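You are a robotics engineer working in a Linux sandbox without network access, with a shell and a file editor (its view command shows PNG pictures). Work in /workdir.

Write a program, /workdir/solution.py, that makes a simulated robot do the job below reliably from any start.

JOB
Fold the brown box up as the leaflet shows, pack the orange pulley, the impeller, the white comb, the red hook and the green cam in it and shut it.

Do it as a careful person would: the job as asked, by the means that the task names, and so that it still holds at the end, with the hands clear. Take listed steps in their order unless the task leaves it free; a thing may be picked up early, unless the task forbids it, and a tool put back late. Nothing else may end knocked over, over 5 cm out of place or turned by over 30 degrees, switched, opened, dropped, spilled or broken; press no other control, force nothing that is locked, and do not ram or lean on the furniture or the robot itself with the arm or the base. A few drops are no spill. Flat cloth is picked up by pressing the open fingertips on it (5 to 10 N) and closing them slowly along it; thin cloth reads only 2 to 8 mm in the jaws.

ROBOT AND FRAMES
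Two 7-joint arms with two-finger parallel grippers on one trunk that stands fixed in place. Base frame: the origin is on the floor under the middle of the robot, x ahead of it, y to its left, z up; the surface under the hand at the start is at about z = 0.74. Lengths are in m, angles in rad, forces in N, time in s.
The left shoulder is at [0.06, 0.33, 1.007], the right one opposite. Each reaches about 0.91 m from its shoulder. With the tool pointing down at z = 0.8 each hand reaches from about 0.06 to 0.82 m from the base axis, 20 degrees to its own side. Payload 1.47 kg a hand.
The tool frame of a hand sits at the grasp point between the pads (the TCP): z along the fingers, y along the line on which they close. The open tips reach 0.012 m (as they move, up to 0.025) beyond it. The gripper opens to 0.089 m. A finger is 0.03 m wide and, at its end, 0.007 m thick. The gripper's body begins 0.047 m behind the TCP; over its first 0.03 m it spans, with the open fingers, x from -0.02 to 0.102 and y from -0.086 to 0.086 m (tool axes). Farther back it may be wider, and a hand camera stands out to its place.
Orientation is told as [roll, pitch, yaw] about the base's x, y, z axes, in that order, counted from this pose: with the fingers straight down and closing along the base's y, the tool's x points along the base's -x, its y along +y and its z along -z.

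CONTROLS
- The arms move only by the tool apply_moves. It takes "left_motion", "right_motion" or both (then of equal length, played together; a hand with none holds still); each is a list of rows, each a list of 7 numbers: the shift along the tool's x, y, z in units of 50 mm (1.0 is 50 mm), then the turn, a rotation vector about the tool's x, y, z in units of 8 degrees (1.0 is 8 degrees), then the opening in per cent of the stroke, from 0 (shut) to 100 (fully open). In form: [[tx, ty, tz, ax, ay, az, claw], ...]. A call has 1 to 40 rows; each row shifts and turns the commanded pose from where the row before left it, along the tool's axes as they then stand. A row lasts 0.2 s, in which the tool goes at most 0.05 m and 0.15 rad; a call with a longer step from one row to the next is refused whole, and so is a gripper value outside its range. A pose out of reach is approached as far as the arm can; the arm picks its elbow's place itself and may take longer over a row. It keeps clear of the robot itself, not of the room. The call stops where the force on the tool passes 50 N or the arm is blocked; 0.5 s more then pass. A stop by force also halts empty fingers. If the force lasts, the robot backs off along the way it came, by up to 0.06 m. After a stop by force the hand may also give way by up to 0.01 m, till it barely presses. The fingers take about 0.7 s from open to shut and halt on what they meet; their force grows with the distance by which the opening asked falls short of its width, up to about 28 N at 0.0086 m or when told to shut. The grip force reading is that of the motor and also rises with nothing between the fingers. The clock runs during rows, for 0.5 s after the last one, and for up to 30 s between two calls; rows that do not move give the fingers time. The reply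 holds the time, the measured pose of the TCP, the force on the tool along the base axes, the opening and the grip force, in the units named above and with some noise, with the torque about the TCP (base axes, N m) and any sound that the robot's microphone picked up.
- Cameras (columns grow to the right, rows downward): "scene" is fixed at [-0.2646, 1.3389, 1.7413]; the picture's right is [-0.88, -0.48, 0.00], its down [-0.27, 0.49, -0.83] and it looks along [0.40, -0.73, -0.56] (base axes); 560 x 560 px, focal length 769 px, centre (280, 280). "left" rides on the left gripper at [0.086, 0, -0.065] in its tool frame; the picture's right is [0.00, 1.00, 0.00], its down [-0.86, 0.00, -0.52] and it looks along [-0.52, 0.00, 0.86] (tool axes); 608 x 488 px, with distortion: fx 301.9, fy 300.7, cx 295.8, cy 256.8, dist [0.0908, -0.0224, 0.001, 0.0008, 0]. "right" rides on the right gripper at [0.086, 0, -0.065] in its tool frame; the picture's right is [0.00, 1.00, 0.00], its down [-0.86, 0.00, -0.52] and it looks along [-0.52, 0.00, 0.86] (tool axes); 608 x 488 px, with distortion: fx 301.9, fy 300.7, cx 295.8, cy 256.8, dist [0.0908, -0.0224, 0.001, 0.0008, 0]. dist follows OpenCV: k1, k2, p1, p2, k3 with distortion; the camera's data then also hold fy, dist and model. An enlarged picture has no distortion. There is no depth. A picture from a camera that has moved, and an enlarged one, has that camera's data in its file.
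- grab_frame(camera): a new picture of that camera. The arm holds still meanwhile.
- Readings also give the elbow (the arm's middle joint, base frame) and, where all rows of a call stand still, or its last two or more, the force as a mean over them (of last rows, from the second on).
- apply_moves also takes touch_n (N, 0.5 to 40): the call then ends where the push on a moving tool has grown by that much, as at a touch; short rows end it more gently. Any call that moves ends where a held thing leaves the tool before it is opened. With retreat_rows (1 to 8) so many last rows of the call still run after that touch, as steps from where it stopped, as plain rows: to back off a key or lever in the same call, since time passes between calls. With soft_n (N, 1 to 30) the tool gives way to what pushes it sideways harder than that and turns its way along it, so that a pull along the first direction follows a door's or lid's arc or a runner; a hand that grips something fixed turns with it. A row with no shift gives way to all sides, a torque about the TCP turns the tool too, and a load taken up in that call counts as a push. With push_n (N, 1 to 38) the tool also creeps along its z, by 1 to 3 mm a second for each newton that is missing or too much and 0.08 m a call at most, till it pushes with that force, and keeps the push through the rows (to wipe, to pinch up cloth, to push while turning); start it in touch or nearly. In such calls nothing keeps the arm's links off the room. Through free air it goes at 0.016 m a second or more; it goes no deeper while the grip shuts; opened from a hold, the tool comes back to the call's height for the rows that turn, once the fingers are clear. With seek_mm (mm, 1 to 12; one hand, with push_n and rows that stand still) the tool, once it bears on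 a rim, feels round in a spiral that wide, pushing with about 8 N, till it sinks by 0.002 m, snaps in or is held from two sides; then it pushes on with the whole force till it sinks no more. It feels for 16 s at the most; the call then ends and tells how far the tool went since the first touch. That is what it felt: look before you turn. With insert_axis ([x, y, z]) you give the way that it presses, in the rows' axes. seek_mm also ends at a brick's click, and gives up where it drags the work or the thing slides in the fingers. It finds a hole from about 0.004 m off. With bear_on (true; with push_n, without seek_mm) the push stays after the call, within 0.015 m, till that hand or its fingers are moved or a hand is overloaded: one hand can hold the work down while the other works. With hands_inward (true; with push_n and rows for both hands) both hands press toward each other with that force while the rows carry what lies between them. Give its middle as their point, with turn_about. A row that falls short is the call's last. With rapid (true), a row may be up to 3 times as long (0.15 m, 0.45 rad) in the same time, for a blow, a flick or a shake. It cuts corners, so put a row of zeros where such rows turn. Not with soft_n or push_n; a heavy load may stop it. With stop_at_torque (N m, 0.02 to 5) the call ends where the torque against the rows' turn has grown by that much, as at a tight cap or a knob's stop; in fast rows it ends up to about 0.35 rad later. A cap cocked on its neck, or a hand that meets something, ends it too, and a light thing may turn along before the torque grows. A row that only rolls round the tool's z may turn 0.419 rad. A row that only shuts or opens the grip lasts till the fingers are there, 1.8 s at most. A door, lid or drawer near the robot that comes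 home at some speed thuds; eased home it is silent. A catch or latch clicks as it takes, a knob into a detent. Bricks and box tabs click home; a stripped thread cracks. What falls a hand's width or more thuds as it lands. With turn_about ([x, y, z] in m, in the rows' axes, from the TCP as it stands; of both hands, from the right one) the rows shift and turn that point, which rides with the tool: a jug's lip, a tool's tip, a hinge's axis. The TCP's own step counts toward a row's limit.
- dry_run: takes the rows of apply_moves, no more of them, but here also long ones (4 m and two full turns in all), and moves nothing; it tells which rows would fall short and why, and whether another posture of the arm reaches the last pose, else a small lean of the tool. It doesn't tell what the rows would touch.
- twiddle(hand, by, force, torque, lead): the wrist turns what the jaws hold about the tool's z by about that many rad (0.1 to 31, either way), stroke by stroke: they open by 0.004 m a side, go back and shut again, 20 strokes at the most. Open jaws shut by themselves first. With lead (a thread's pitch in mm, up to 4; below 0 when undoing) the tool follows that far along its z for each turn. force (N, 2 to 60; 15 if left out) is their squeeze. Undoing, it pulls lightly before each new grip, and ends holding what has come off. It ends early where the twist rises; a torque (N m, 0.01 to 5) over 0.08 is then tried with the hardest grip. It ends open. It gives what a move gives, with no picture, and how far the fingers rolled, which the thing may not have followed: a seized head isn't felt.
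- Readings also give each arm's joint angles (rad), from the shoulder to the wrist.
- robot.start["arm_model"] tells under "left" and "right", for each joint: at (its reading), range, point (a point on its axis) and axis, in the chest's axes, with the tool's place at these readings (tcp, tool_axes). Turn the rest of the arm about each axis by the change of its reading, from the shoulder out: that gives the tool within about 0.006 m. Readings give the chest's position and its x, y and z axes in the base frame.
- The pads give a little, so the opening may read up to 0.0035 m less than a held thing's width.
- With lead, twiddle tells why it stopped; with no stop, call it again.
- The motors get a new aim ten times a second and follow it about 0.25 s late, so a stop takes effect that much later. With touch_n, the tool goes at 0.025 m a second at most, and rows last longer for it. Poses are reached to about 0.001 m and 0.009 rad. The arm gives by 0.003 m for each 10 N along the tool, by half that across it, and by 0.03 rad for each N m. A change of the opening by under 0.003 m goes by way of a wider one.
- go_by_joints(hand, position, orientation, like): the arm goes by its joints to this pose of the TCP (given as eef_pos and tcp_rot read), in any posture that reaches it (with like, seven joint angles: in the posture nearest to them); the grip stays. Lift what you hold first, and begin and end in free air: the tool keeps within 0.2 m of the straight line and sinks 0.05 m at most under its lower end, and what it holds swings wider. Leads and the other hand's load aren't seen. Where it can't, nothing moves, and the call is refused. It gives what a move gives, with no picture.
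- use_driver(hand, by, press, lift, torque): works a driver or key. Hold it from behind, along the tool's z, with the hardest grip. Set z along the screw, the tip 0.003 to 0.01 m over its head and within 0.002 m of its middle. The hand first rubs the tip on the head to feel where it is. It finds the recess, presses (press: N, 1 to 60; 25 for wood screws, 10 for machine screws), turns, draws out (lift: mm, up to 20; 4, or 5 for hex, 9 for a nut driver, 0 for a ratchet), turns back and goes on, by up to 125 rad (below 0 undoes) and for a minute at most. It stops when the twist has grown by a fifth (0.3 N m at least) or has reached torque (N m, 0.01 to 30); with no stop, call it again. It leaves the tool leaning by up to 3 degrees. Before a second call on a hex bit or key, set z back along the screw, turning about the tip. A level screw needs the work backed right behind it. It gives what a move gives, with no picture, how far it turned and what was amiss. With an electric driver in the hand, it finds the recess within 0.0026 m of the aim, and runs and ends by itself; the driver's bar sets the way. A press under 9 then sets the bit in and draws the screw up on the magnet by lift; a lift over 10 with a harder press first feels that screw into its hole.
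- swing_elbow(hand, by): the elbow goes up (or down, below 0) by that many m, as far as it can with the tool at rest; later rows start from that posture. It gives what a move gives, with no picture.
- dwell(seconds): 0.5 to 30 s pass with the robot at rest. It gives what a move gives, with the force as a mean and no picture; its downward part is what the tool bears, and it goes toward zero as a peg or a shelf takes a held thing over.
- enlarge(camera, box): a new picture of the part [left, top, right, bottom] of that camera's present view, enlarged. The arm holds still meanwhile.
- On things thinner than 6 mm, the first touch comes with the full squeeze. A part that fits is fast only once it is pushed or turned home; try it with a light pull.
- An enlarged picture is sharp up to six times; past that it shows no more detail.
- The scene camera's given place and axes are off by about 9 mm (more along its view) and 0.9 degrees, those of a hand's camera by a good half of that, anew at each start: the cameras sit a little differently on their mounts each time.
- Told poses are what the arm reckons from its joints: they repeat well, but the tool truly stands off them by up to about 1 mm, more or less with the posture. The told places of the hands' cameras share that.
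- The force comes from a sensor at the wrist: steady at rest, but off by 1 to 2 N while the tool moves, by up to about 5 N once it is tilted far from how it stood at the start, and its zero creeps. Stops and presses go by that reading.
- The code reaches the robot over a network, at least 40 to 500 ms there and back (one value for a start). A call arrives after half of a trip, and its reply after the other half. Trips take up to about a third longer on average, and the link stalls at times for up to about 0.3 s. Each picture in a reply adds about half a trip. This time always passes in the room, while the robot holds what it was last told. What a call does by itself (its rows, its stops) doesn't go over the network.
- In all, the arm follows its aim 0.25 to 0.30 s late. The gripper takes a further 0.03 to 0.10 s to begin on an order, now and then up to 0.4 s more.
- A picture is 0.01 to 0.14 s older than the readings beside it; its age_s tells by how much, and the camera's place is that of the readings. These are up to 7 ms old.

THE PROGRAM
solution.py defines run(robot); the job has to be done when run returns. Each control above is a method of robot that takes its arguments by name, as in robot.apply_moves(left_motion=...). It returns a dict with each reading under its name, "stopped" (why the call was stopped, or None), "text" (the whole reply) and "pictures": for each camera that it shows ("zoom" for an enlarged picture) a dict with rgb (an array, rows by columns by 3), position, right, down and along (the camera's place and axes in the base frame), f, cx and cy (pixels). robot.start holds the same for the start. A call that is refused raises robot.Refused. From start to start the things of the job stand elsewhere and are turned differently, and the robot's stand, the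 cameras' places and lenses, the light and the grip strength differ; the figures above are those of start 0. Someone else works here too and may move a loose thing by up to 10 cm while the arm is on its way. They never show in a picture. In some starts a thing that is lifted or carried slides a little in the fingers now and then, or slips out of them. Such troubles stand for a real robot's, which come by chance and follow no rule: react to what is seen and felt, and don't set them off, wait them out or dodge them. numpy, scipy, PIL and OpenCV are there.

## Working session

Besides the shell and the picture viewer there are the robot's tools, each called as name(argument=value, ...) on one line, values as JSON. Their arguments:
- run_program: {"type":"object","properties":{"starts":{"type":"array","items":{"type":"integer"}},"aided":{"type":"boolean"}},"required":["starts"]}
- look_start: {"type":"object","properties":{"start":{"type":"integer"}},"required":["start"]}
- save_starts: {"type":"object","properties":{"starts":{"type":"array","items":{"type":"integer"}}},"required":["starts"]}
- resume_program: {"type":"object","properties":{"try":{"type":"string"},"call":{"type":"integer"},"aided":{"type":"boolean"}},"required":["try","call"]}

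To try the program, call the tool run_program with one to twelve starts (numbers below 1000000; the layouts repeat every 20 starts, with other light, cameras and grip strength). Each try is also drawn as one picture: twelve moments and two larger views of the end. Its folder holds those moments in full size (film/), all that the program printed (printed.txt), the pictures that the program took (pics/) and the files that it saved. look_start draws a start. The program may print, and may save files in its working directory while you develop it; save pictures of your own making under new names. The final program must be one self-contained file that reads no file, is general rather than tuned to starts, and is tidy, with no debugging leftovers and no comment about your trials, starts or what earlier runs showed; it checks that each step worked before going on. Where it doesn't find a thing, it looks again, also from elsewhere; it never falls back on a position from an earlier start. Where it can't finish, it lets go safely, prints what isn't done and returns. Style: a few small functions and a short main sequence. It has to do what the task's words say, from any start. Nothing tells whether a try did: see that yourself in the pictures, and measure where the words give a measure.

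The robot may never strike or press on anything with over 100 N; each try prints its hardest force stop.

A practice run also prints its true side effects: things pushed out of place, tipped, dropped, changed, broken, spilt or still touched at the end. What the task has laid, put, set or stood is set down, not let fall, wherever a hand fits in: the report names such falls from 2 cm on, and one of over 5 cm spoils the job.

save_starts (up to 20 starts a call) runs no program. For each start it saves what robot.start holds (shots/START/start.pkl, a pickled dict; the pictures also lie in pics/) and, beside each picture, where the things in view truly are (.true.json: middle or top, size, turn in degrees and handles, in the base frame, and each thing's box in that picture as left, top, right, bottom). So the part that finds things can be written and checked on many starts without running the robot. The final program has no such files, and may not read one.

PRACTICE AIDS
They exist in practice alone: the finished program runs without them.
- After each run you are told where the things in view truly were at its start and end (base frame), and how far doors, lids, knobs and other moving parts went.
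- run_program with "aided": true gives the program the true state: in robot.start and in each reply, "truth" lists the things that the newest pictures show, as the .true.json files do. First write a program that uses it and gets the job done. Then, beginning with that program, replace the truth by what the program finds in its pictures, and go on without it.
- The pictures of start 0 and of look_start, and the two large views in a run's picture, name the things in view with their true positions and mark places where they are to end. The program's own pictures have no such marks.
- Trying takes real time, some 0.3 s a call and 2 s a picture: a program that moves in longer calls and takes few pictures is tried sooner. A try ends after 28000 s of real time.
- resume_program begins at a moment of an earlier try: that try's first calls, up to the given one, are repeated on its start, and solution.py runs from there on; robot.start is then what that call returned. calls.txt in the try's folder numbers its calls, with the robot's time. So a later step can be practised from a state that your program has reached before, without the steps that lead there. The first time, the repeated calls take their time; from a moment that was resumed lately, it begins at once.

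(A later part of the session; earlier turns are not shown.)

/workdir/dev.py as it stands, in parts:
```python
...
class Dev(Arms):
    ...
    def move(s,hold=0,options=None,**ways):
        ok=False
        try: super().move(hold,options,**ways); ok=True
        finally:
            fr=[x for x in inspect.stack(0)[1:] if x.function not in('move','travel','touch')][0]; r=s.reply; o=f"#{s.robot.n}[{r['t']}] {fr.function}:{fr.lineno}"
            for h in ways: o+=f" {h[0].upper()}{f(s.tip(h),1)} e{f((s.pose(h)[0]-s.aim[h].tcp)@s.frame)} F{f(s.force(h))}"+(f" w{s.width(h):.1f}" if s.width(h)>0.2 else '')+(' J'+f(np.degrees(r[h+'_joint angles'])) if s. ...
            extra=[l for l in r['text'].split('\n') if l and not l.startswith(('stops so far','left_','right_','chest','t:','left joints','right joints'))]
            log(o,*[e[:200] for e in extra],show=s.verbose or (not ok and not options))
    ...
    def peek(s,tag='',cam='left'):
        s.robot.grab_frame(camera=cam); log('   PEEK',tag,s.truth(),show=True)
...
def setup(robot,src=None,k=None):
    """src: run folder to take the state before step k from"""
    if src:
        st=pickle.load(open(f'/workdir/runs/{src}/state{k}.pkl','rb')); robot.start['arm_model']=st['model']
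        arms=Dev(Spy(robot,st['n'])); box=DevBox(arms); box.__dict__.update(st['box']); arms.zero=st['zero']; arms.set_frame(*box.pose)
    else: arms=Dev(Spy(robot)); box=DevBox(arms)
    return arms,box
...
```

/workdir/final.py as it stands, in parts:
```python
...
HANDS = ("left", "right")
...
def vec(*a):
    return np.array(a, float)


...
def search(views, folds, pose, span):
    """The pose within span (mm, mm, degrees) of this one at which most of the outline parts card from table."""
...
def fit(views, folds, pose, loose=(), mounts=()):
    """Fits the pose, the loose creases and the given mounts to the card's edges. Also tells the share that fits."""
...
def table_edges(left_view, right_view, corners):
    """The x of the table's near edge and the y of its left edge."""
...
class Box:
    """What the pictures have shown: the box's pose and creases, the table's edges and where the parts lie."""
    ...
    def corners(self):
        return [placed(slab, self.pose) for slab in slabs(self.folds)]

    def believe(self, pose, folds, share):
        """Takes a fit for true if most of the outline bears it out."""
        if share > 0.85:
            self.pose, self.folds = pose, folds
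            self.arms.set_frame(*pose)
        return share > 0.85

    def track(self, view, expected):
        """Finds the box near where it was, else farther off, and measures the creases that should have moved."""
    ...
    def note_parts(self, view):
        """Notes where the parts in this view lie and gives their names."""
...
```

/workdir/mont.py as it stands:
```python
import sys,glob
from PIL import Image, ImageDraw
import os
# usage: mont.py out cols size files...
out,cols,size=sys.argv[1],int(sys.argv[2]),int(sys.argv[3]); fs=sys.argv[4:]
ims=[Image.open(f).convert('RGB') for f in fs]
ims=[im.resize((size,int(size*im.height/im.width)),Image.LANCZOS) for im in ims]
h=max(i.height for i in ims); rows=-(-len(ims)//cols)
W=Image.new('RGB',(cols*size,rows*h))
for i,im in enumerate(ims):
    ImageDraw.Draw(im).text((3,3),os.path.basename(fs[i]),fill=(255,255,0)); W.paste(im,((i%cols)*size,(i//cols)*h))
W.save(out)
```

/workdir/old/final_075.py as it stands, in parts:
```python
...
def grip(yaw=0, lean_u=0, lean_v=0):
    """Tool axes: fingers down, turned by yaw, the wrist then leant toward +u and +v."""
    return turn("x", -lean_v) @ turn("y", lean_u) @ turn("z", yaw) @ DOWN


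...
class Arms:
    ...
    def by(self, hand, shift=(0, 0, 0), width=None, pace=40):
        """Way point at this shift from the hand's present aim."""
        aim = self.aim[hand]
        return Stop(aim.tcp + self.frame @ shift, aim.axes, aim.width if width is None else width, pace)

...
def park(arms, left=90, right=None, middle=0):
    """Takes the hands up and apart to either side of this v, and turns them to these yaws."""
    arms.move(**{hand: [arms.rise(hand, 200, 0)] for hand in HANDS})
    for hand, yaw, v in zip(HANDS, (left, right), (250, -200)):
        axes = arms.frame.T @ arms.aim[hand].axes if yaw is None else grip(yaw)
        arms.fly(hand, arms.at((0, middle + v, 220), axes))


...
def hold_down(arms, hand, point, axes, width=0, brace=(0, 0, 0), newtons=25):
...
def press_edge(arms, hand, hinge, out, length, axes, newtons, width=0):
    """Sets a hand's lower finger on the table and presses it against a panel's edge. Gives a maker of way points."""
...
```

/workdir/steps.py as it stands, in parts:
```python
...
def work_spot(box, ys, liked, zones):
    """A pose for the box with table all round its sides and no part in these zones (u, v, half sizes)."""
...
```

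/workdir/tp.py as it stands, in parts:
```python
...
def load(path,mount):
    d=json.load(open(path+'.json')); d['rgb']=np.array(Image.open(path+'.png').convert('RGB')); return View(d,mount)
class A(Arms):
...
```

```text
truly, at the start (base frame, m): brown box middle [0.453, 0.187, 0.741], turned -35.0 degrees; orange pulley middle [0.31, -0.036, 0.748], turned 169.0 degrees; brown box inside top [0.454, 0.189, 0.743], turned -35.0 degrees; impeller middle [0.592, -0.049, 0.748], turned -154.0 degrees; white comb middle [0.404, -0.088, 0.748], turned -32.0 degrees; red hook middle [0.522, -0.156, 0.748], turned -174.0 degrees; green cam middle [0.616, 0.066, 0.748], turned 45.0 degrees; brown box back wall middle [0.514, 0.276, 0.741], turned to -0.0 degrees (shut 90.0, open 0.0); brown box left back ear middle [0.421, 0.34, 0.741], turned to 0.0 degrees (shut 90.0, open 0.0); brown box left side middle [0.36, 0.251, 0.741], turned to -0.0 degrees (shut 90.0, open 0.0); brown box right back ear middle [0.607, 0.212, 0.741], turned to 0.0 degrees (shut 90.0, open 0.0); brown box right side middle [0.546, 0.123, 0.741], turned to -0.0 degrees (shut 90.0, open 0.0); brown box lid middle [0.573, 0.361, 0.741], turned to 0.0 degrees (shut 90.0, open 0.0); brown box front wall middle [0.392, 0.098, 0.741], turned to -0.0 degrees (shut 90.0, open 0.0); brown box left lid wing middle [0.49, 0.422, 0.741], turned to 0.0 degrees (shut 90.0, open 0.0); brown box wall top middle [0.375, 0.073, 0.741], turned to -0.0 degrees (shut 90.0, open 0.0)
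truly, at the end (base frame, m): brown box middle [0.406, 0.088, 0.741], turned 0.0 degrees; brown box back wall middle [0.406, 0.17, 0.768], turned to 88.2 degrees (shut 90.0, open 0.0); brown box wall top middle [0.406, 0.009, 0.795], turned to 81.2 degrees (shut 90.0, open 0.0); brown box lid middle [0.406, 0.095, 0.791], turned to 94.1 degrees (shut 90.0, open 0.0); brown box front wall middle [0.406, 0.006, 0.768], turned to 89.5 degrees (shut 90.0, open 0.0); brown box inner wall middle [0.406, 0.013, 0.769], turned to 98.0 degrees (shut 90.0, open 0.0); brown box left lid wing middle [0.326, 0.092, 0.771], turned to 95.5 degrees (shut 90.0, open 0.0); brown box right lid wing middle [0.486, 0.092, 0.771], turned to 95.0 degrees (shut 90.0, open 0.0); yellow plug middle [0.483, -0.226, 0.745], turned -90.0 degrees; yellow lead middle [0.374, -0.25, 0.743]; brown box left side middle [0.319, 0.088, 0.768], turned to 89.6 degrees (shut 90.0, open 0.0); brown box right side middle [0.493, 0.088, 0.768], turned to 89.6 degrees (shut 90.0, open 0.0); yellow plug middle [0.483, -0.274, 0.745], turned -90.0 degrees; red plug middle [0.483, -0.341, 0.745], turned -90.0 degrees; red lead middle [0.374, -0.365, 0.743]; red plug middle [0.483, -0.389, 0.745], turned -90.0 degrees
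truly, parts that move: brown box back wall turns from 90 (shut) to 0 (open) degrees: -0 at the start, -1 to 91.2 on the way, 88.2 at the end; brown box left back ear turns from 90 (shut) to 0 (open) degrees: 0 at the start, -25.6 to 152.6 on the way, 89.5 at the end; brown box left side turns from 90 (shut) to 0 (open) degrees: -0 at the start, -0 to 145.6 on the way, 89.6 at the end; brown box right back ear turns from 90 (shut) to 0 (open) degrees: 0 at the start, -22.3 to 154.2 on the way, 89.5 at the end; brown box right side turns from 90 (shut) to 0 (open) degrees: -0 at the start, -0 to 144.4 on the way, 89.6 at the end; brown box lid turns from 90 (shut) to 0 (open) degrees: 0 at the start, -0.3 to 94.1 on the way, 94.1 at the end; brown box front wall turns from 90 (shut) to 0 (open) degrees: -0 at the start, -0 to 91.4 on the way, 89.5 at the end; brown box left lid wing turns from 90 (shut) to 0 (open) degrees: 0 at the start, 0 to 165.1 on the way, 95.5 at the end
The box is folded, packed and shut.

start 665: the program ran to its end; ended at 878 s after 352 calls; force stops 0; side effects: none; picture: runs/076_start665/film.png
truly, at the start (base frame, m): brown box middle [0.384, 0.047, 0.741], turned 15.0 degrees; orange pulley middle [0.296, -0.266, 0.748], turned 58.0 degrees; brown box inside top [0.383, 0.049, 0.743], turned 15.0 degrees; impeller middle [0.511, -0.22, 0.748], turned -35.0 degrees; white comb middle [0.424, -0.206, 0.748], turned -9.0 degrees; red hook middle [0.627, -0.237, 0.748], turned 1.0 degrees; green cam middle [0.597, -0.087, 0.748], turned 41.0 degrees; yellow plug middle [0.484, -0.326, 0.745], turned -90.0 degrees; yellow plug middle [0.484, -0.374, 0.745], turned -90.0 degrees; yellow lead middle [0.374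, -0.35, 0.743]; red plug middle [0.484, -0.441, 0.745], turned -90.0 degrees; brown box front wall middle [0.412, -0.057, 0.741], turned to -0.0 degrees (shut 90.0, open 0.0); red plug middle [0.484, -0.489, 0.745], turned -90.0 degrees; brown box right side middle [0.493, 0.076, 0.741], turned to -0.0 degrees (shut 90.0, open 0.0); red lead middle [0.375, -0.465, 0.743]; brown box back wall middle [0.356, 0.152, 0.741], turned to -0.0 degrees (shut 90.0, open 0.0)
truly, at the end (base frame, m): brown box back wall middle [0.408, 0.137, 0.768], turned to 88.2 degrees (shut 90.0, open 0.0); brown box wall top middle [0.408, -0.024, 0.795], turned to 81.7 degrees (shut 90.0, open 0.0); brown box lid middle [0.408, 0.061, 0.791], turned to 94.3 degrees (shut 90.0, open 0.0); brown box front wall middle [0.408, -0.028, 0.768], turned to 89.5 degrees (shut 90.0, open 0.0); brown box inner wall middle [0.408, -0.02, 0.769], turned to 97.5 degrees (shut 90.0, open 0.0); brown box lid flap middle [0.408, -0.016, 0.766], turned to 85.6 degrees (shut 90.0, open 0.0); brown box left lid wing middle [0.328, 0.059, 0.771], turned to 95.4 degrees (shut 90.0, open 0.0); brown box right lid wing middle [0.488, 0.058, 0.771], turned to 95.4 degrees (shut 90.0, open 0.0); brown box left side middle [0.321, 0.054, 0.768], turned to 89.6 degrees (shut 90.0, open 0.0); brown box right side middle [0.494, 0.054, 0.768], turned to 89.6 degrees (shut 90.0, open 0.0); yellow plug middle [0.484, -0.326, 0.745], turned -90.0 degrees; yellow lead middle [0.374, -0.35, 0.743]; yellow plug middle [0.484, -0.374, 0.745], turned -90.0 degrees; red plug middle [0.484, -0.441, 0.745], turned -90.0 degrees; red lead middle [0.375, -0.465, 0.743]; red plug middle [0.484, -0.489, 0.745], turned -90.0 degrees
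truly, parts that move: brown box front wall turns from 90 (shut) to 0 (open) degrees: -0 at the start, -0 to 91.7 on the way, 89.5 at the end; brown box right side turns from 90 (shut) to 0 (open) degrees: -0 at the start, -0 to 144.8 on the way, 89.6 at the end; brown box back wall turns from 90 (shut) to 0 (open) degrees: -0 at the start, -1.4 to 90.6 on the way, 88.2 at the end; brown box inner wall turns from 90 (shut) to 0 (open) degrees: -0 at the start, -0 to 108.7 on the way, 97.5 at the end; brown box wall top turns from 90 (shut) to 0 (open) degrees: -0 at the start, -0.3 to 98.2 on the way, 81.7 at the end; brown box left side turns from 90 (shut) to 0 (open) degrees: -0 at the start, -0 to 145.8 on the way, 89.6 at the end; brown box left front ear turns from 90 (shut) to 0 (open) degrees: -0 at the start, -26.3 to 155.2 on the way, 89.6 at the end; brown box right front ear turns from 90 (shut) to 0 (open) degrees: -0 at the start, -23.3 to 151.5 on the way, 89.6 at the end
The box is folded, packed and shut.

start 777: the program ran to its end; ended at 801 s after 362 calls; force stops 0; side effects: none; picture: runs/076_start777/film.png
truly, at the start (base frame, m): brown box middle [0.333, 0.153, 0.741], turned 7.0 degrees; orange pulley middle [0.263, -0.148, 0.748], turned -100.0 degrees; brown box inside top [0.333, 0.154, 0.743], turned 7.0 degrees; impeller middle [0.36, -0.155, 0.748], turned -105.0 degrees; white comb middle [0.594, -0.063, 0.748], turned 89.0 degrees; red hook middle [0.526, -0.02, 0.748], turned -10.0 degrees; green cam middle [0.589, 0.069, 0.748], turned -61.0 degrees; brown box right side middle [0.446, 0.167, 0.741], turned to -0.0 degrees (shut 90.0, open 0.0); brown box right back ear middle [0.432, 0.273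, 0.741], turned to 0.0 degrees (shut 90.0, open 0.0); brown box right front ear middle [0.459, 0.06, 0.741], turned to -0.0 degrees (shut 90.0, open 0.0); brown box back wall middle [0.32, 0.26, 0.741], turned to -0.0 degrees (shut 90.0, open 0.0); brown box right lid wing middle [0.409, 0.378, 0.741], turned to 0.0 degrees (shut 90.0, open 0.0); yellow plug middle [0.434, -0.226, 0.745], turned -90.0 degrees; box leaflet middle [0.759, 0.229, 0.873], turned -85.0 degrees; yellow plug middle [0.434, -0.274, 0.745], turned -90.0 degrees; yellow lead middle [0.324, -0.25, 0.743]
truly, at the end (base frame, m): brown box back wall middle [0.378, 0.19, 0.768], turned to 89.7 degrees (shut 90.0, open 0.0); brown box wall top middle [0.377, 0.029, 0.795], turned to 83.5 degrees (shut 90.0, open 0.0); brown box lid middle [0.378, 0.113, 0.791], turned to 92.7 degrees (shut 90.0, open 0.0); brown box front wall middle [0.377, 0.026, 0.768], turned to 89.5 degrees (shut 90.0, open 0.0); brown box inner wall middle [0.377, 0.033, 0.769], turned to 95.7 degrees (shut 90.0, open 0.0); brown box left lid wing middle [0.297, 0.111, 0.771], turned to 94.6 degrees (shut 90.0, open 0.0); brown box right lid wing middle [0.458, 0.11, 0.771], turned to 94.5 degrees (shut 90.0, open 0.0); yellow plug middle [0.434, -0.226, 0.745], turned -90.0 degrees; brown box left side middle [0.291, 0.109, 0.768], turned to 89.5 degrees (shut 90.0, open 0.0); brown box right side middle [0.465, 0.107, 0.768], turned to 89.5 degrees (shut 90.0, open 0.0); yellow lead middle [0.324, -0.25, 0.743]; yellow plug middle [0.434, -0.274, 0.745], turned -90.0 degrees; red lead middle [0.325, -0.365, 0.743]; box leaflet middle [0.759, 0.229, 0.873], turned -85.0 degrees
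truly, parts that move: brown box right side turns from 90 (shut) to 0 (open) degrees: -0 at the start, -0 to 145.7 on the way, 89.5 at the end; brown box right back ear turns from 90 (shut) to 0 (open) degrees: 0 at the start, -25.8 to 155.1 on the way, 89.6 at the end; brown box right front ear turns from 90 (shut) to 0 (open) degrees: -0 at the start, -25.8 to 150.7 on the way, 89.6 at the end; brown box back wall turns from 90 (shut) to 0 (open) degrees: -0 at the start, -0.9 to 91 on the way, 89.7 at the end; brown box right lid wing turns from 90 (shut) to 0 (open) degrees: 0 at the start, 0 to 163.6 on the way, 94.5 at the end; brown box front wall turns from 90 (shut) to 0 (open) degrees: -0 at the start, -0 to 91.9 on the way, 89.5 at the end; brown box inner wall turns from 90 (shut) to 0 (open) degrees: -0 at the start, -0 to 109.8 on the way, 95.7 at the end; brown box wall top turns from 90 (shut) to 0 (open) degrees: -0 at the start, -0.3 to 97.1 on the way, 83.5 at the end
The box is folded, packed and shut.
```

```bash
cd /workdir; cat runs/076_start213/printed.txt; sed -n 60,360p runs/076_start213/calls.txt | awk '{printf "%s:%s:%s ", $1,$2,substr($4,1,2)}'; echo; ls runs/076_start213/pics | grep png | tr '\n' ' '; ls runs/076_start213/film
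```

```text
Snag: a move was cut short
Not done: fold and lock the front wall; fold the back wall; fold the near wing; fold the far wing; fold the lid's flap; set the tray level; pack the five parts; shut the lid
60:139.7:go 61:141.3:go 62:143.0:ap 63:143.1:gr 64:144.4:ap 65:146.9:go 66:148.1:go 67:150.9:ap 68:153.2:ap 69:154.4:ap 70:158.1:ap 71:160.6:ap 72:169.2:ap 73:175.1:ap 74:176.9:ap 75:179.2:ap 76:180.4:ap 77:183.4:go 78:185.3:go 79:187.0:ap 80:187.1:gr 81:188.4:ap 82:192.7:go 83:199.2:go 84:201.9:ap 85:204.1:ap 86:205.7:ap 87:214.4:ap 88:221.8:ap 89:225.1:ap 90:234.3:ap 91:241.7:ap 92:244.2:ap 93:246.5:ap 94:247.7:ap 95:252.4:go 96:254.3:go 97:256.8:ap 98:256.9:gr 99:259.0:ap 100:263.2:go 101:264.3:go 102:267.4:ap 103:269.4:ap 104:270.5:ap 105:279.7:ap 106:287.1:ap 107:289.8:ap 108:298.9:ap 109:306.4:ap 110:309.0:ap 111:311.0:ap 112:312.4:ap 113:317.1:go 114:318.7:go 115:321.1:ap 116:321.2:gr 117:322.6:ap 118:327.5:go 119:328.6:go 120:331.7:ap 121:333.7:ap 122:334.8:ap 123:337.4:ap 124:340.3:ap 125:341.9:ap 126:350.6:ap 127:351.8:ap 128:354.1:ap 129:357.8:ap 130:362.2:ap 131:364.2:ap 132:365.5:ap 133:366.7:ap 134:368.0:ap 135:369.5:ap 136:371.1:ap 137:372.9:ap 138:374.9:ap 139:376.8:ap 140:377.6:ap 141:380.2:ap 142:381.3:ap 143:382.3:ap 144:383.8:ap 145:386.0:ap 146:386.9:ap 147:389.7:ap 148:390.7:ap 149:392.6:ap 150:395.4:ap 151:396.3:ap 152:399.3:ap 153:402.3:ap 154:403.3:ap 155:405.4:ap 156:406.9:ap 157:411.6:go 158:413.1:go 159:414.8:ap 160:414.9:gr 161:416.6:ap 162:420.8:go 163:423.4:go 164:426.4:ap 165:428.5:ap 166:429.5:ap 167:432.2:ap 168:435.1:ap 169:436.7:ap 170:445.4:ap 171:446.6:ap 172:448.9:ap 173:453.1:ap 174:457.3:ap 175:458.8:ap 176:460.0:ap 177:461.8:ap 178:463.0:ap 179:464.8:ap 180:466.1:ap 181:467.5:ap 182:468.6:ap 183:470.2:ap 184:471.3:ap 185:477.4:ap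 186:479.0:ap 187:479.8:ap 188:482.9:ap 189:483.9:ap 190:485.7:ap 191:488.6:ap 192:489.6:ap 193:492.6:ap 194:495.5:ap 195:496.4:ap 196:498.0:ap 197:499.4:ap 198:504.1:go 199:505.5:go 200:507.4:ap 201:507.5:gr 202:509.1:ap 203:513.4:go 204:515.9:go 205:519.0:ap 206:521.0:ap 207:522.1:ap 208:524.7:ap 209:527.6:ap 210:529.3:ap 211:537.9:ap 212:539.2:ap 213:541.4:ap 214:545.6:ap 215:549.8:ap 216:551.3:ap 217:552.5:ap 218:554.3:ap 219:556.1:ap 220:557.8:ap 221:559.1:ap 222:561.0:ap 223:562.2:ap 224:566.1:ap 225:567.4:ap 226:571.6:ap 227:575.4:ap 228:576.6:ap 229:581.1:go 230:582.4:go 231:584.9:ap 232:585.0:gr 233:587.4:ap 234:591.6:go 235:594.1:go 236:597.2:ap 237:599.8:ap 238:600.8:ap 239:603.5:ap 240:606.7:ap 241:608.5:ap 242:617.1:ap 243:618.4:ap 244:620.6:ap 245:624.8:ap 246:629.2:ap 247:630.7:ap 248:632.0:ap 249:633.2:ap 250:634.4:ap 251:636.2:ap 252:637.5:ap 253:639.4:ap 254:640.5:ap 255:642.0:ap 256:643.6:ap 257:649.6:ap 258:651.2:ap 259:653.0:ap 260:654.4:ap 261:656.8:ap 262:657.8:ap 263:659.7:ap 264:662.7:ap 265:663.7:ap 266:666.9:ap 267:670.0:ap 268:671.0:ap 269:672.6:ap 270:674.9:ap 271:679.5:go 272:681.0:go 273:682.9:ap 274:683.0:gr 275:685.5:ap 276:689.7:go 277:692.3:go 278:695.3:ap 279:697.4:ap 280:698.4:ap 281:701.1:ap 282:703.9:ap 283:705.7:ap 284:714.4:ap 285:715.6:ap 286:717.9:ap 287:721.5:ap 288:725.8:ap 289:727.3:ap 290:728.6:ap 291:729.8:ap 292:731.1:ap 293:732.3:ap 294:733.6:ap 295:735.6:ap 296:736.6:ap 297:738.2:ap 298:739.8:ap 299:745.8:ap 300:747.3:ap 301:749.2:ap 302:750.6:ap 303:753.2:ap 304:754.2:ap 305:756.1:ap 306:758.9:ap 307:759.9:ap 308:763.0:ap 309:765.8:ap 310:766.8:ap 311:768.5:ap 312:770.0:ap 313:774.7:go 314:776.2:go 315:777.8:ap 316:777.9:gr 317:779.6:ap 318:783.8:go 319:786.4:go 320:789.4:ap 321:791.5:ap 322:792.5:ap 323:795.2:ap 324:798.0:ap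 325:799.7:ap 326:808.3:ap 327:809.6:ap 328:811.9:ap 329:816.0:ap 330:820.3:ap 331:822.2:ap 332:823.5:ap 333:825.3:ap 334:827.1:ap 335:828.9:ap 336:830.6:ap 337:832.6:ap 338:834.2:ap 339:835.8:ap 340:837.4:ap 341:843.5:ap 342:845.0:ap 343:847.0:ap 344:848.4:ap 345:850.7:ap 346:851.7:ap 347:853.5:ap 348:856.6:ap 349:857.6:ap 350:860.6:ap 351:863.8:ap 352:864.8:ap 353:866.4:ap 354:868.0:ap 355:872.6:go 356:874.1:go 357:876.5:ap 358:876.7:gr 
000_left.png 000_right.png 000_scene.png 003_right.png 005_left.png 008_left.png 011_left.png 013_right.png 016_right.png 039_left.png 060_left.png 083_left.png 104_left.png 127_left.png 149_left.png 198_left.png 242_left.png 276_left.png 321_left.png 365_left.png 410_left.png 00_0s.png
01_40s.png
02_71s.png
03_107s.png
04_161s.png
05_204s.png
06_299s.png
07_373s.png
08_513s.png
09_706s.png
10_786s.png
11_877s.png
```

View /workdir/runs/076_start213/film.png

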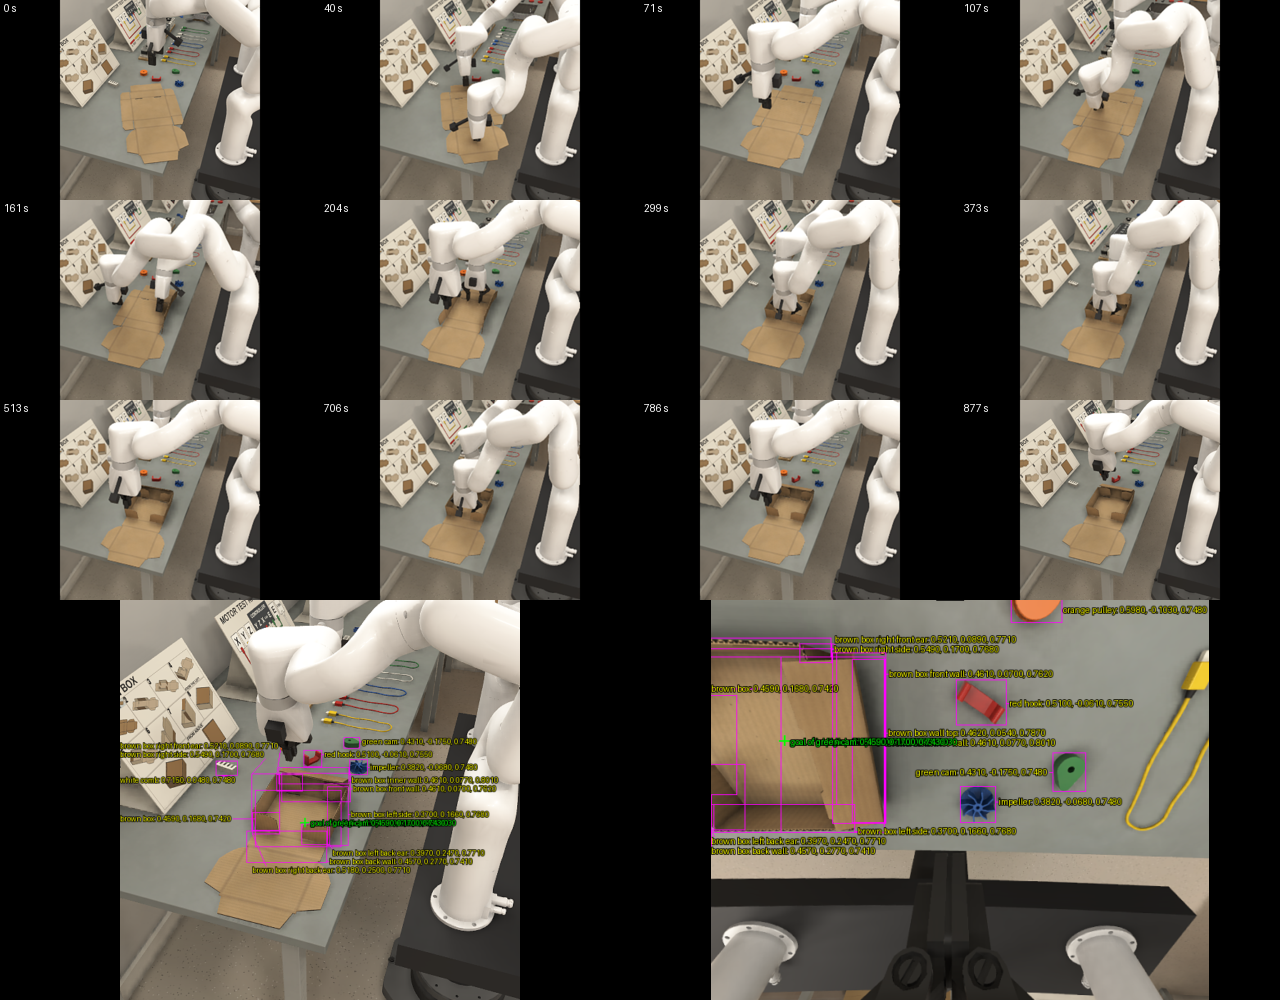

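```bash
cd /workdir && R=runs/076_start213; python3 mont.py pics/c.png 3 600 $R/pics/149_left.png $R/pics/198_left.png $R/pics/242_left.png $R/pics/276_left.png $R/pics/410_left.png $R/film/07_373s.png
```

```text
(no output)
```

View /workdir/pics/c.png

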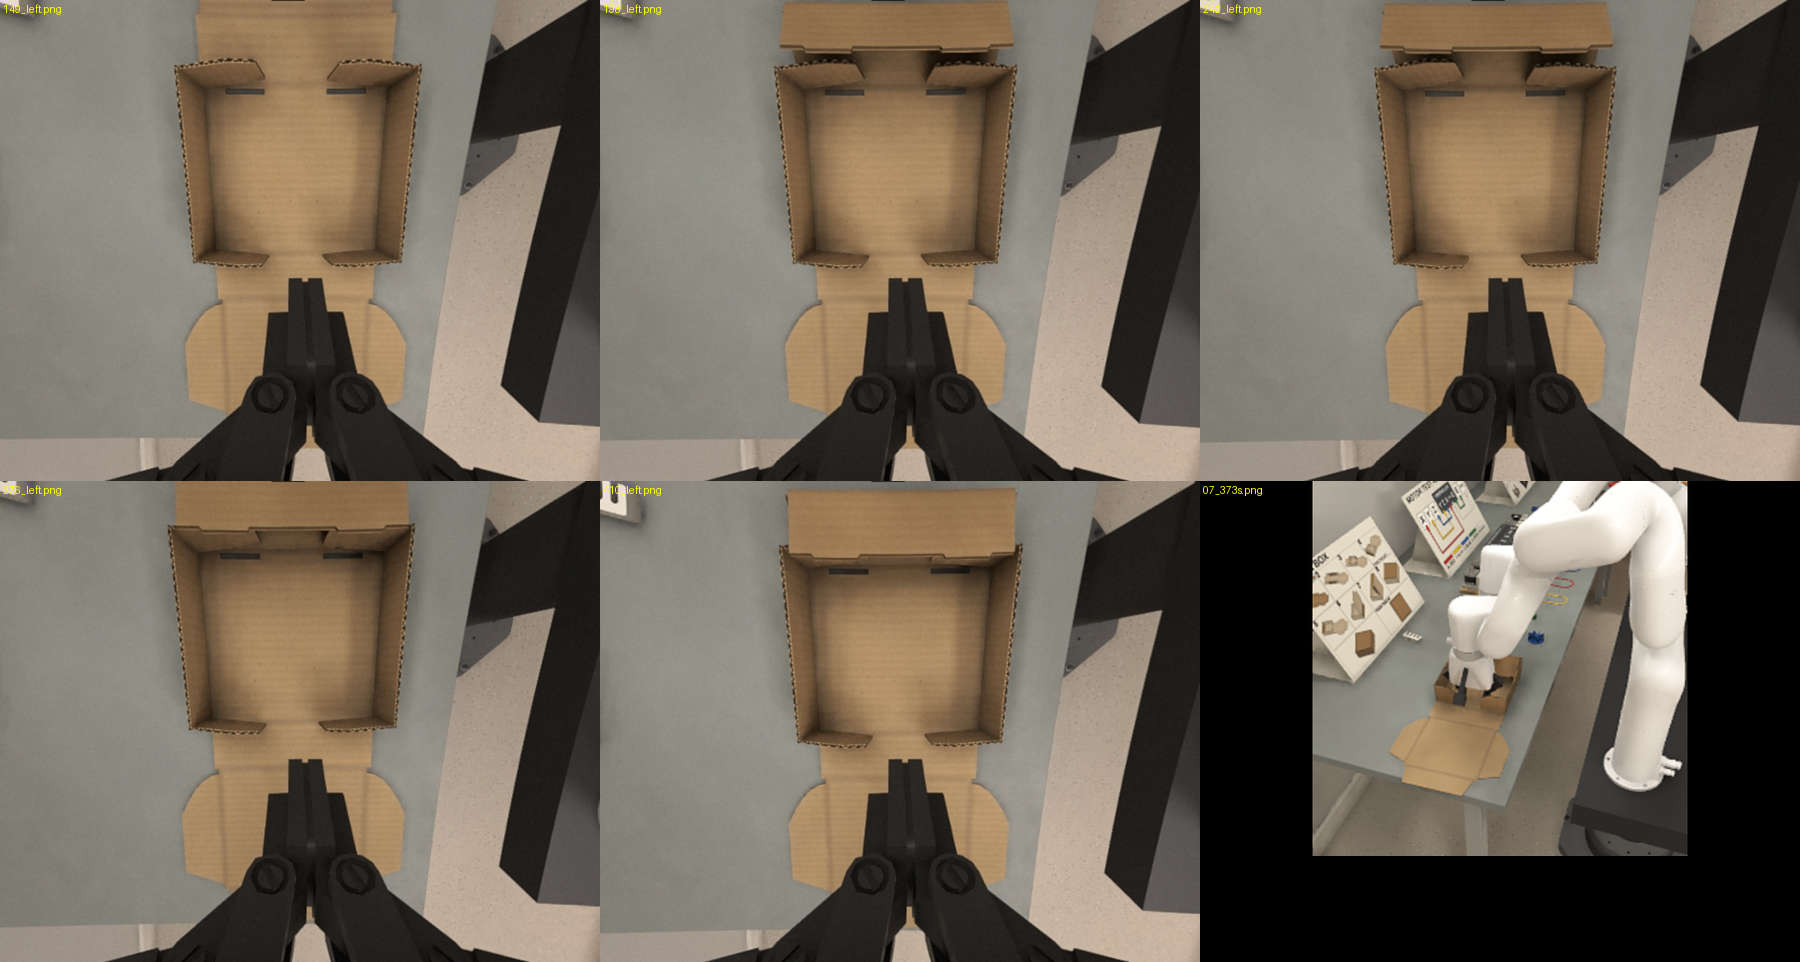

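```bash
cd /workdir && cat runs/076_start213/pics/149_left.json; cat tp.py | head -40; cat lg.sh; grep -n "STEP 5" -A48 runs/074_start33/log.txt | cut -c1-220
```

```text
{"position": [0.4572, 0.1815, 1.0584], "right": [-0.9992, -0.0396, -0.003], "down": [-0.0392, 0.9725, 0.2297], "along": [-0.0061, 0.2296, -0.9733], "f": 301.9, "cx": 295.8, "cy": 256.8, "fy": 300.7, "dist": [0.0908, -0.0224, 0.001, 0.0008, 0], "model": "radial", "age_s": 0.088}import json,pickle,sys
from PIL import Image
from steps import *
def load(path,mount):
    d=json.load(open(path+'.json')); d['rgb']=np.array(Image.open(path+'.png').convert('RGB')); return View(d,mount)
class A(Arms):
    def __init__(s): s.origin,s.frame=vec(0,0,740),np.eye(3)
def state(run,k):
    st=pickle.load(open(f'runs/{run}/state{k}.pkl','rb')); box=Box(A()); box.__dict__.update(st['box']); box.arms.set_frame(*box.pose); return box
if __name__=='__main__':
    import time
    box=state('057_start10',13); v=load('runs/059_start10/pics/356_left',box.mounts['left']); box.track(v)
    t=time.time(); print(box.contents(v),time.time()-t); box.parts={}; print(box.note_parts(v),{k:p.round(0) for k,p in box.parts.items()},time.time()-t)
    c=hues(v,box.table_map()&bare(v,box.corners()))
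    for n,p in PARTS.items():
        u,vv,_=box.arms.to_box(PLAN[footprint(v,c,p,3)]).T; i=(abs(u)<85)&(abs(vv)<80); print(n,i.sum(),u[i].min(),u[i].max(),vv[i].min(),vv[i].max())
#!/bin/bash
# lg.sh run from-pattern [n]
sed -n "/$2/,\$p" runs/$1/log.txt | grep -v "fly [LR]\|park:" | sed 's/J([^)]*)//g' | cut -c1-${4:-190} | head -${3:-30}
101:STEP 5 #100 t303 fold and lock the front wall
102-#101[305.3] park:7 L(-1.4 55.1 208.3) e(-1 1 -1) F(-0 -0 -0) J(-4 -14 5 132 22 62 -97) R(-0.4 -200.0 219.9) e(-0 -0 -0) F(0 0 0) J(58 6 -24 109 10 62 118)
103-#102[309.6] fly L(-0 250 220) e(-0 -0 -0) J(-18 -12 2 127 0 65 76)
104-#103[310.9] fly R(0 -200 220) e(0 -0 0) J(45 9 -7 103 1 68 125)
105-#104[314.1] hold_down:113 L(0.5 44.7 14.3) e(0 -0 0) F(-0 -0 0) w49.6 J(-4 10 14 143 17 27 87)
106-#105[316.2] hold_down:116 L(0.5 45.4 4.9) e(5 -0 10) F(-2 -0 21) w51.7 J(-4 11 14 144 17 24 87)
107-#106[317.4] bear:170 L(0.3 45.4 4.8) e(6 -0 12) F(-1 0 23) w52.5 J(-4 11 14 144 17 23 87)
108-#107[320.2] press_edge:135 R(-0.2 -215.6 6.3) e(-0 -0 -0) F(0 0 0) w44.1 J(43 25 -6 120 4 35 126)
109-#108[323.1] press_edge:137 R(-0.4 -209.4 0.7) e(2 -9 -1) F(-0 -14 5) w44.3 J(44 27 -6 118 3 35 127)
110-#109[324.2] bear:170 R(-0.6 -209.1 0.9) e(1 -7 -2) F(0 -10 1) w44.1 J(44 27 -7 118 3 35 128)
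111-#110[325.8] raise_front:206 R(-2.4 -206.4 10.5) e(1 -6 -1) F(0 -10 1) w44.3 J(36 36 -2 98 11 62 119)
112-#112[335.9] raise_front:209 R(0.6 -90.6 94.6) e(1 -0 1) F(-1 -2 1) w44.1 J(41 43 2 72 11 79 123)
113-#113[338.2] raise_front:210 R(-0.4 -214.4 85.4) e(-0 -0 -0) F(-0 -1 -0) w44.1 J(42 16 -5 118 1 46 128)
114-#114[342.5] roll_front:220 R(-0.4 -186.9 55.1) e(-0 0 1) F(-0 -0 0) w49.1 J(0 22 28 128 70 33 -38)
115-#115[346.9] roll_front:222 R(0.8 -89.7 73.6) e(1 -1 0) F(0 -1 -0) w48.7 J(10 27 30 119 67 25 -27)
116-#116[349.0] roll_front:226 R(1.4 -77.4 67.9) e(1 -1 1) F(-0 -3 2) w50.8 J(13 29 30 117 65 24 -24)
117-#117[350.3] roll_front:226 R(1.9 -70.4 57.6) e(2 1 3) F(-0 0 5) w44.7 J(18 29 27 116 59 22 -17)
118-#118[351.7] roll_front:226 R(1.6 -69.6 51.5) e(2 2 5) F(-1 2 7) w37.6 J(20 30 24 116 55 22 -13)
119-#119[353.0] roll_front:226 R(1.9 -71.8 43.9) e(2 1 4) F(1 0 6) w32.3 J(18 31 27 116 58 21 -17)
120-#121[357.2] roll_front:226 R(1.8 -70.7 36.2) e(2 2 3) F(3 3 4) w27.9 J(31 30 14 114 41 23 4)
121-#122[359.1] roll_front:226 R(-0.6 -68.3 24.0) e(-1 1 -0) F(1 4 2) w30.0 J(45 33 0 107 22 32 26)
122-#123[361.2] roll_front:226 R(-0.4 -66.9 10.4) e(-0 -1 -2) F(-1 2 1) w36.3 J(56 41 -9 92 8 48 41)
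123-#124[362.9] roll_front:226 R(-0.5 -70.6 9.0) e(-0 0 1) F(-1 2 4) w30.0 J(58 44 -11 87 4 54 45)
124-#125[364.2] roll_front:226 R(-0.4 -73.2 9.1) e(-0 1 2) F(-1 3 6) w19.9 J(56 41 -10 91 6 50 43)
125-#126[365.4] roll_front:226 R(-0.2 -75.8 9.4) e(-0 2 1) F(-0 5 3) w13.2 J(55 39 -9 95 8 46 41)
126-#127[366.7] roll_front:229 R(-0.2 -77.6 9.2) e(-0 0 1) F(-1 3 4) w9.7 J(55 39 -9 95 8 46 41)
127-#128[368.3] roll_front:230 R(-0.6 -79.9 72.1) e(-0 -2 -3) F(1 -0 -1) w30.4 J(55 33 -9 94 6 54 41)
128-#129[369.8] fold_front:244 R(-0.0 -75.4 78.1) e(-0 -1 -2) F(0 0 -0) J(55 33 -9 92 6 55 42)
129-#130[373.0] fold_front:245 R(0.1 -75.0 57.2) e(0 0 0) F(0 -1 1) J(55 35 -9 93 6 52 42) heard: click, click stopped in row 11 (right hand): the force on the tool changed by as much as was asked; the commanded pose now
130-#131[374.1] fold_front:246 R(-0.5 -74.2 78.6) e(-0 -0 -1) F(-0 0 -0) J(55 33 -9 92 6 55 42)
131-#132[375.9] let_up:123 L(2.1 47.2 92.4) e(0 1 -3) F(0 1 -0) w58.4 J(-4 -3 12 142 16 39 89)
132-#133[377.6] park:7 L(2.6 47.2 197.3) e(1 1 -3) F(0 0 -0) J(-4 -13 11 132 14 59 92) R(0.8 -74.6 200.8) e(1 -1 -0) F(0 -0 0) J(54 27 -9 82 4 72 43)
133-#134[382.3] fly L(-0 250 220) e(0 0 -0) J(-14 -12 -1 127 -0 65 -103)
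134-#135[383.7] fly R(-0 -200 221) e(-0 -0 1) J(36 9 2 103 -0 68 36)
135-#136[385.4] look:31 L(-0.2 54.2 208.6) e(-0 -0 -0) F(0 0 0) J(-3 -14 5 132 21 62 -96)
136-   FIT #137 1.00 [463.2 193.7   2.6] front89 rim62 inner100 side-90 ear--90 side+90 ear+-90 | true (-1 -1 1) 3 0 fw90 iw97 lbe86 lfe90 ls89 rbe86 rs89 wt82
137-STEP 6 #137 t385 fold the back wall
138-#138[387.4] park:7 L(-1.6 52.8 208.3) e(-0 0 -0) F(0 0 -0) J(-3 -14 5 132 22 62 -97) R(-3.1 -201.6 219.9) e(-0 0 -1) F(0 0 -0) J(36 9 2 103 -0 68 36)
139-#139[389.7] fly L(1 249 220) e(1 -1 0) J(-13 -12 -3 127 -1 65 -103)
140-#140[390.6] fly R(0 -200 220) e(0 -0 -0) J(36 10 2 102 -0 68 36)
141-#141[394.2] drag_tray:101 R(-0.4 -78.2 29.1) e(-0 -0 -0) F(0 0 -0) w9.7 J(44 37 5 94 -3 48 47)
142-#142[398.1] drag_tray:103 R(-0.9 -77.5 100.0) e(-1 0 0) F(0 -0 -0) w39.7 J(35 13 3 119 -1 48 39)
143-#143[400.3] park:7 L(-0.8 388.6 220.3) e(-0 1 -0) F(-0 0 -0) J(-13 -12 -3 127 -1 65 -103) R(-0.2 -77.9 199.2) e(-0 0 -0) F(0 0 -0) J(34 6 4 111 -0 64 38)
144-#144[401.7] fly L(0 249 220) e(0 -1 0) J(4 -15 -0 130 -0 65 -86)
145-#145[403.7] fly R(-0 -199 220) e(-0 1 0) J(27 -7 -2 122 -0 65 25)
146-#146[405.5] look:31 L(-0.9 54.2 209.3) e(-1 -0 1) F(0 0 0) J(15 -9 6 128 21 56 -81)
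147-   FIT #147 1.00 [453.2  55.1  -0.3]  | true (-1 -0 1) 0 0 fw90 iw97 lbe86 ls89 rbe86 rfe90 rs89 wt82
148-#148[407.8] park:7 L(-1.0 54.8 209.3) e(-1 1 0) F(-0 0 -0) J(14 -9 6 128 22 56 -81) R(1.1 -200.5 220.1) e(0 -1 -0) F(0 0 -0) J(27 -7 -2 122 -0 65 25)
149-#149[410.4] fly L(-0 250 220) e(-0 0 -0) J(1 -15 3 130 1 65 3)
```

```bash
cd /workdir && cat > recon.py <<'E'
"""recon.py run survey-pics(6) later-pic -> state pickle for a resume of an unaided run"""
import sys,pickle,json
from tp import *
run=sys.argv[1]; P=f'runs/{run}/pics/'
import glob,os
names=sorted(os.path.basename(p)[:-4] for p in glob.glob(P+'*.png') if not os.path.basename(p).startswith('000'))
box=Box(A())
views=[load(P+n,box.mounts[n.split('_')[1]]) for n in names[:6]]
pose=search([views[1],views[4]],{},vec(440,120,0),(176,176,51))
print(box.believe(*fit(views,{},pose,mounts=list(box.mounts.values()))),box.pose,box.mounts)
box.table=table_edges(views[1],views[0],box.corners())
for v in views: box.note_parts(v)
print(box.table,box.parts)
exp=[{},{('side',-1):85,('ear',-1,-1):-12,('ear',-1,1):-12},{('side',1):85,('ear',1,-1):-12,('ear',1,1):-12}]
exp+=[{n:85 for s in(-1,1) for n in(('side',s),('ear',s,e))} for e in(1,-1)]
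zones = [(0, -97, 87, 97), (0, 0, 140, 138), (0, -212, 35, 20), (0, 0, 178, 20)]
box.pose=work_spot(box, range(170, 241, 5), 180, zones); print('goal',box.pose)
for n,e in zip(names[6:],exp):
    print(n,box.track(load(P+n,box.mounts['left']),e),box.pose.round(1),{k:round(v) for k,v in box.folds.items()})
old=pickle.load(open('runs/074_start33/state5.pkl','rb'))
pickle.dump(dict(model=old['model'],n=int(sys.argv[2]),zero={h:np.zeros(3) for h in HANDS},box={q:v for q,v in box.__dict__.items() if q!='arms'}),open(f'runs/{run}/state5.pkl','wb'))
E
python3 recon.py 076_start213 116
```

```text
True [464.28528988 164.11049384  27.34095009] {'left': array([ 4.3977005 , -6.38342981, -1.94717044,  0.65303868, -0.06042448,
       -0.14635474]), 'right': array([-1.63847081,  0.04968631, -5.71289236, -0.09792953,  0.1619513 ,
        0.3001266 ])}
(np.float64(292.2208714589516), np.float64(507.9726661961801)) {'red hook': array([  3.39513787, 512.62353969, -70.20363329,  13.        ]), 'white comb': array([  4.74370853, 715.2959309 ,  48.09470949,  79.        ]), 'orange pulley': array([   2.621826  ,  600.79815791, -102.97551016,   67.        ]), 'green cam': array([   1.1899248 ,  434.93313943, -174.45285545,   68.        ]), 'impeller': array([ 5.79126959e-02,  3.83868214e+02, -6.62606500e+01,  1.30000000e+01])}
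goal [455.22087146 185.           0.        ]
039_left True [463.3 186.6   3. ] {}
060_left True [458.  184.9   2. ] {('side', -1): -1, ('ear', -1, -1): 0, ('ear', -1, 1): 2}
083_left False [458.  184.9   2. ] {('side', -1): -1, ('ear', -1, -1): 0, ('ear', -1, 1): 2}
104_left True [458.  184.4   2.2] {('side', -1): 85, ('ear', -1, -1): 0, ('ear', -1, 1): -12, ('side', 1): 83, ('ear', 1, 1): -7}
127_left True [458.1 184.6   2.2] {('side', -1): 84, ('ear', -1, -1): -11, ('ear', -1, 1): -12, ('side', 1): 84, ('ear', 1, 1): -7, ('ear', 1, -1): -8}
```

```bash
cd /workdir && sed -i "s/^exp=\[{},{('side',-1):85,('ear',-1,-1):-12,('ear',-1,1):-12},/exp=[{},*[{('side',-1):85,('ear',-1,-1):-12,('ear',-1,1):-12}]*int(sys.argv[3]),/" recon.py && python3 recon.py 076_start213 116 2 | tail -6
cat > solution.py <<'E'
import sys; sys.path.insert(0,'/workdir')
from dev import *
def run(robot):
    arms,box=setup(robot,'076_start213',5); arms.verbose=True; arms.joints=False
    park(arms,270,90)
    hold_down(arms, "left", 45 * V, grip(270, 0, 10), 50)
    at, below = press_edge(arms, "right", vec(-25, -81.5, 0), -V, 110, grip(86, -1), 11, 44), grip(94, 18)
    arms.peek(cam='right')
    arms.move(right=[at(109.5, 9, 3, 11, axes=grip(86, 8)), at(108.5, 18, 3, 10, axes=grip(86, 18))])
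    arms.peek(cam='right')
    arc = [(111, 18, 9), (106, 36, 5), (99, 50, 3), (91, 61, 3), (81, 72, 3), (66, 84, 3), (50, 94, 3), (33, 101, 3),
           (15, 104, 3), (-3, 102, 3)]
    for distance,z,load in arc:
        arms.move(right=[at(distance, z, 6, load, axes=below)]); arms.peek(cam='right')
    arms.move(10,right=[arms.by('right')])
    arms.move(right=[at(40, 102, 15, axes=below), at(115, 85, 20)]); arms.peek(cam='right')
E
```

```text
039_left True [463.3 186.6   3. ] {}
060_left True [458.  184.9   2. ] {('side', -1): -1, ('ear', -1, -1): 0, ('ear', -1, 1): 2}
083_left True [457.3 184.9   2.1] {('side', -1): 85, ('ear', -1, -1): -11, ('ear', -1, 1): -12}
104_left True [457.9 184.4   2.2] {('side', -1): 85, ('ear', -1, -1): -11, ('ear', -1, 1): -12, ('side', 1): 83, ('ear', 1, -1): -8, ('ear', 1, 1): -7}
127_left True [458.3 184.3   2.2] {('side', -1): 84, ('ear', -1, -1): -11, ('ear', -1, 1): 96, ('side', 1): 84, ('ear', 1, -1): -8, ('ear', 1, 1): 93}
149_left True [459.3 184.3   2.3] {('side', -1): 81, ('ear', -1, -1): 88, ('ear', -1, 1): 96, ('side', 1): 85, ('ear', 1, -1): 86, ('ear', 1, 1): 93}
```

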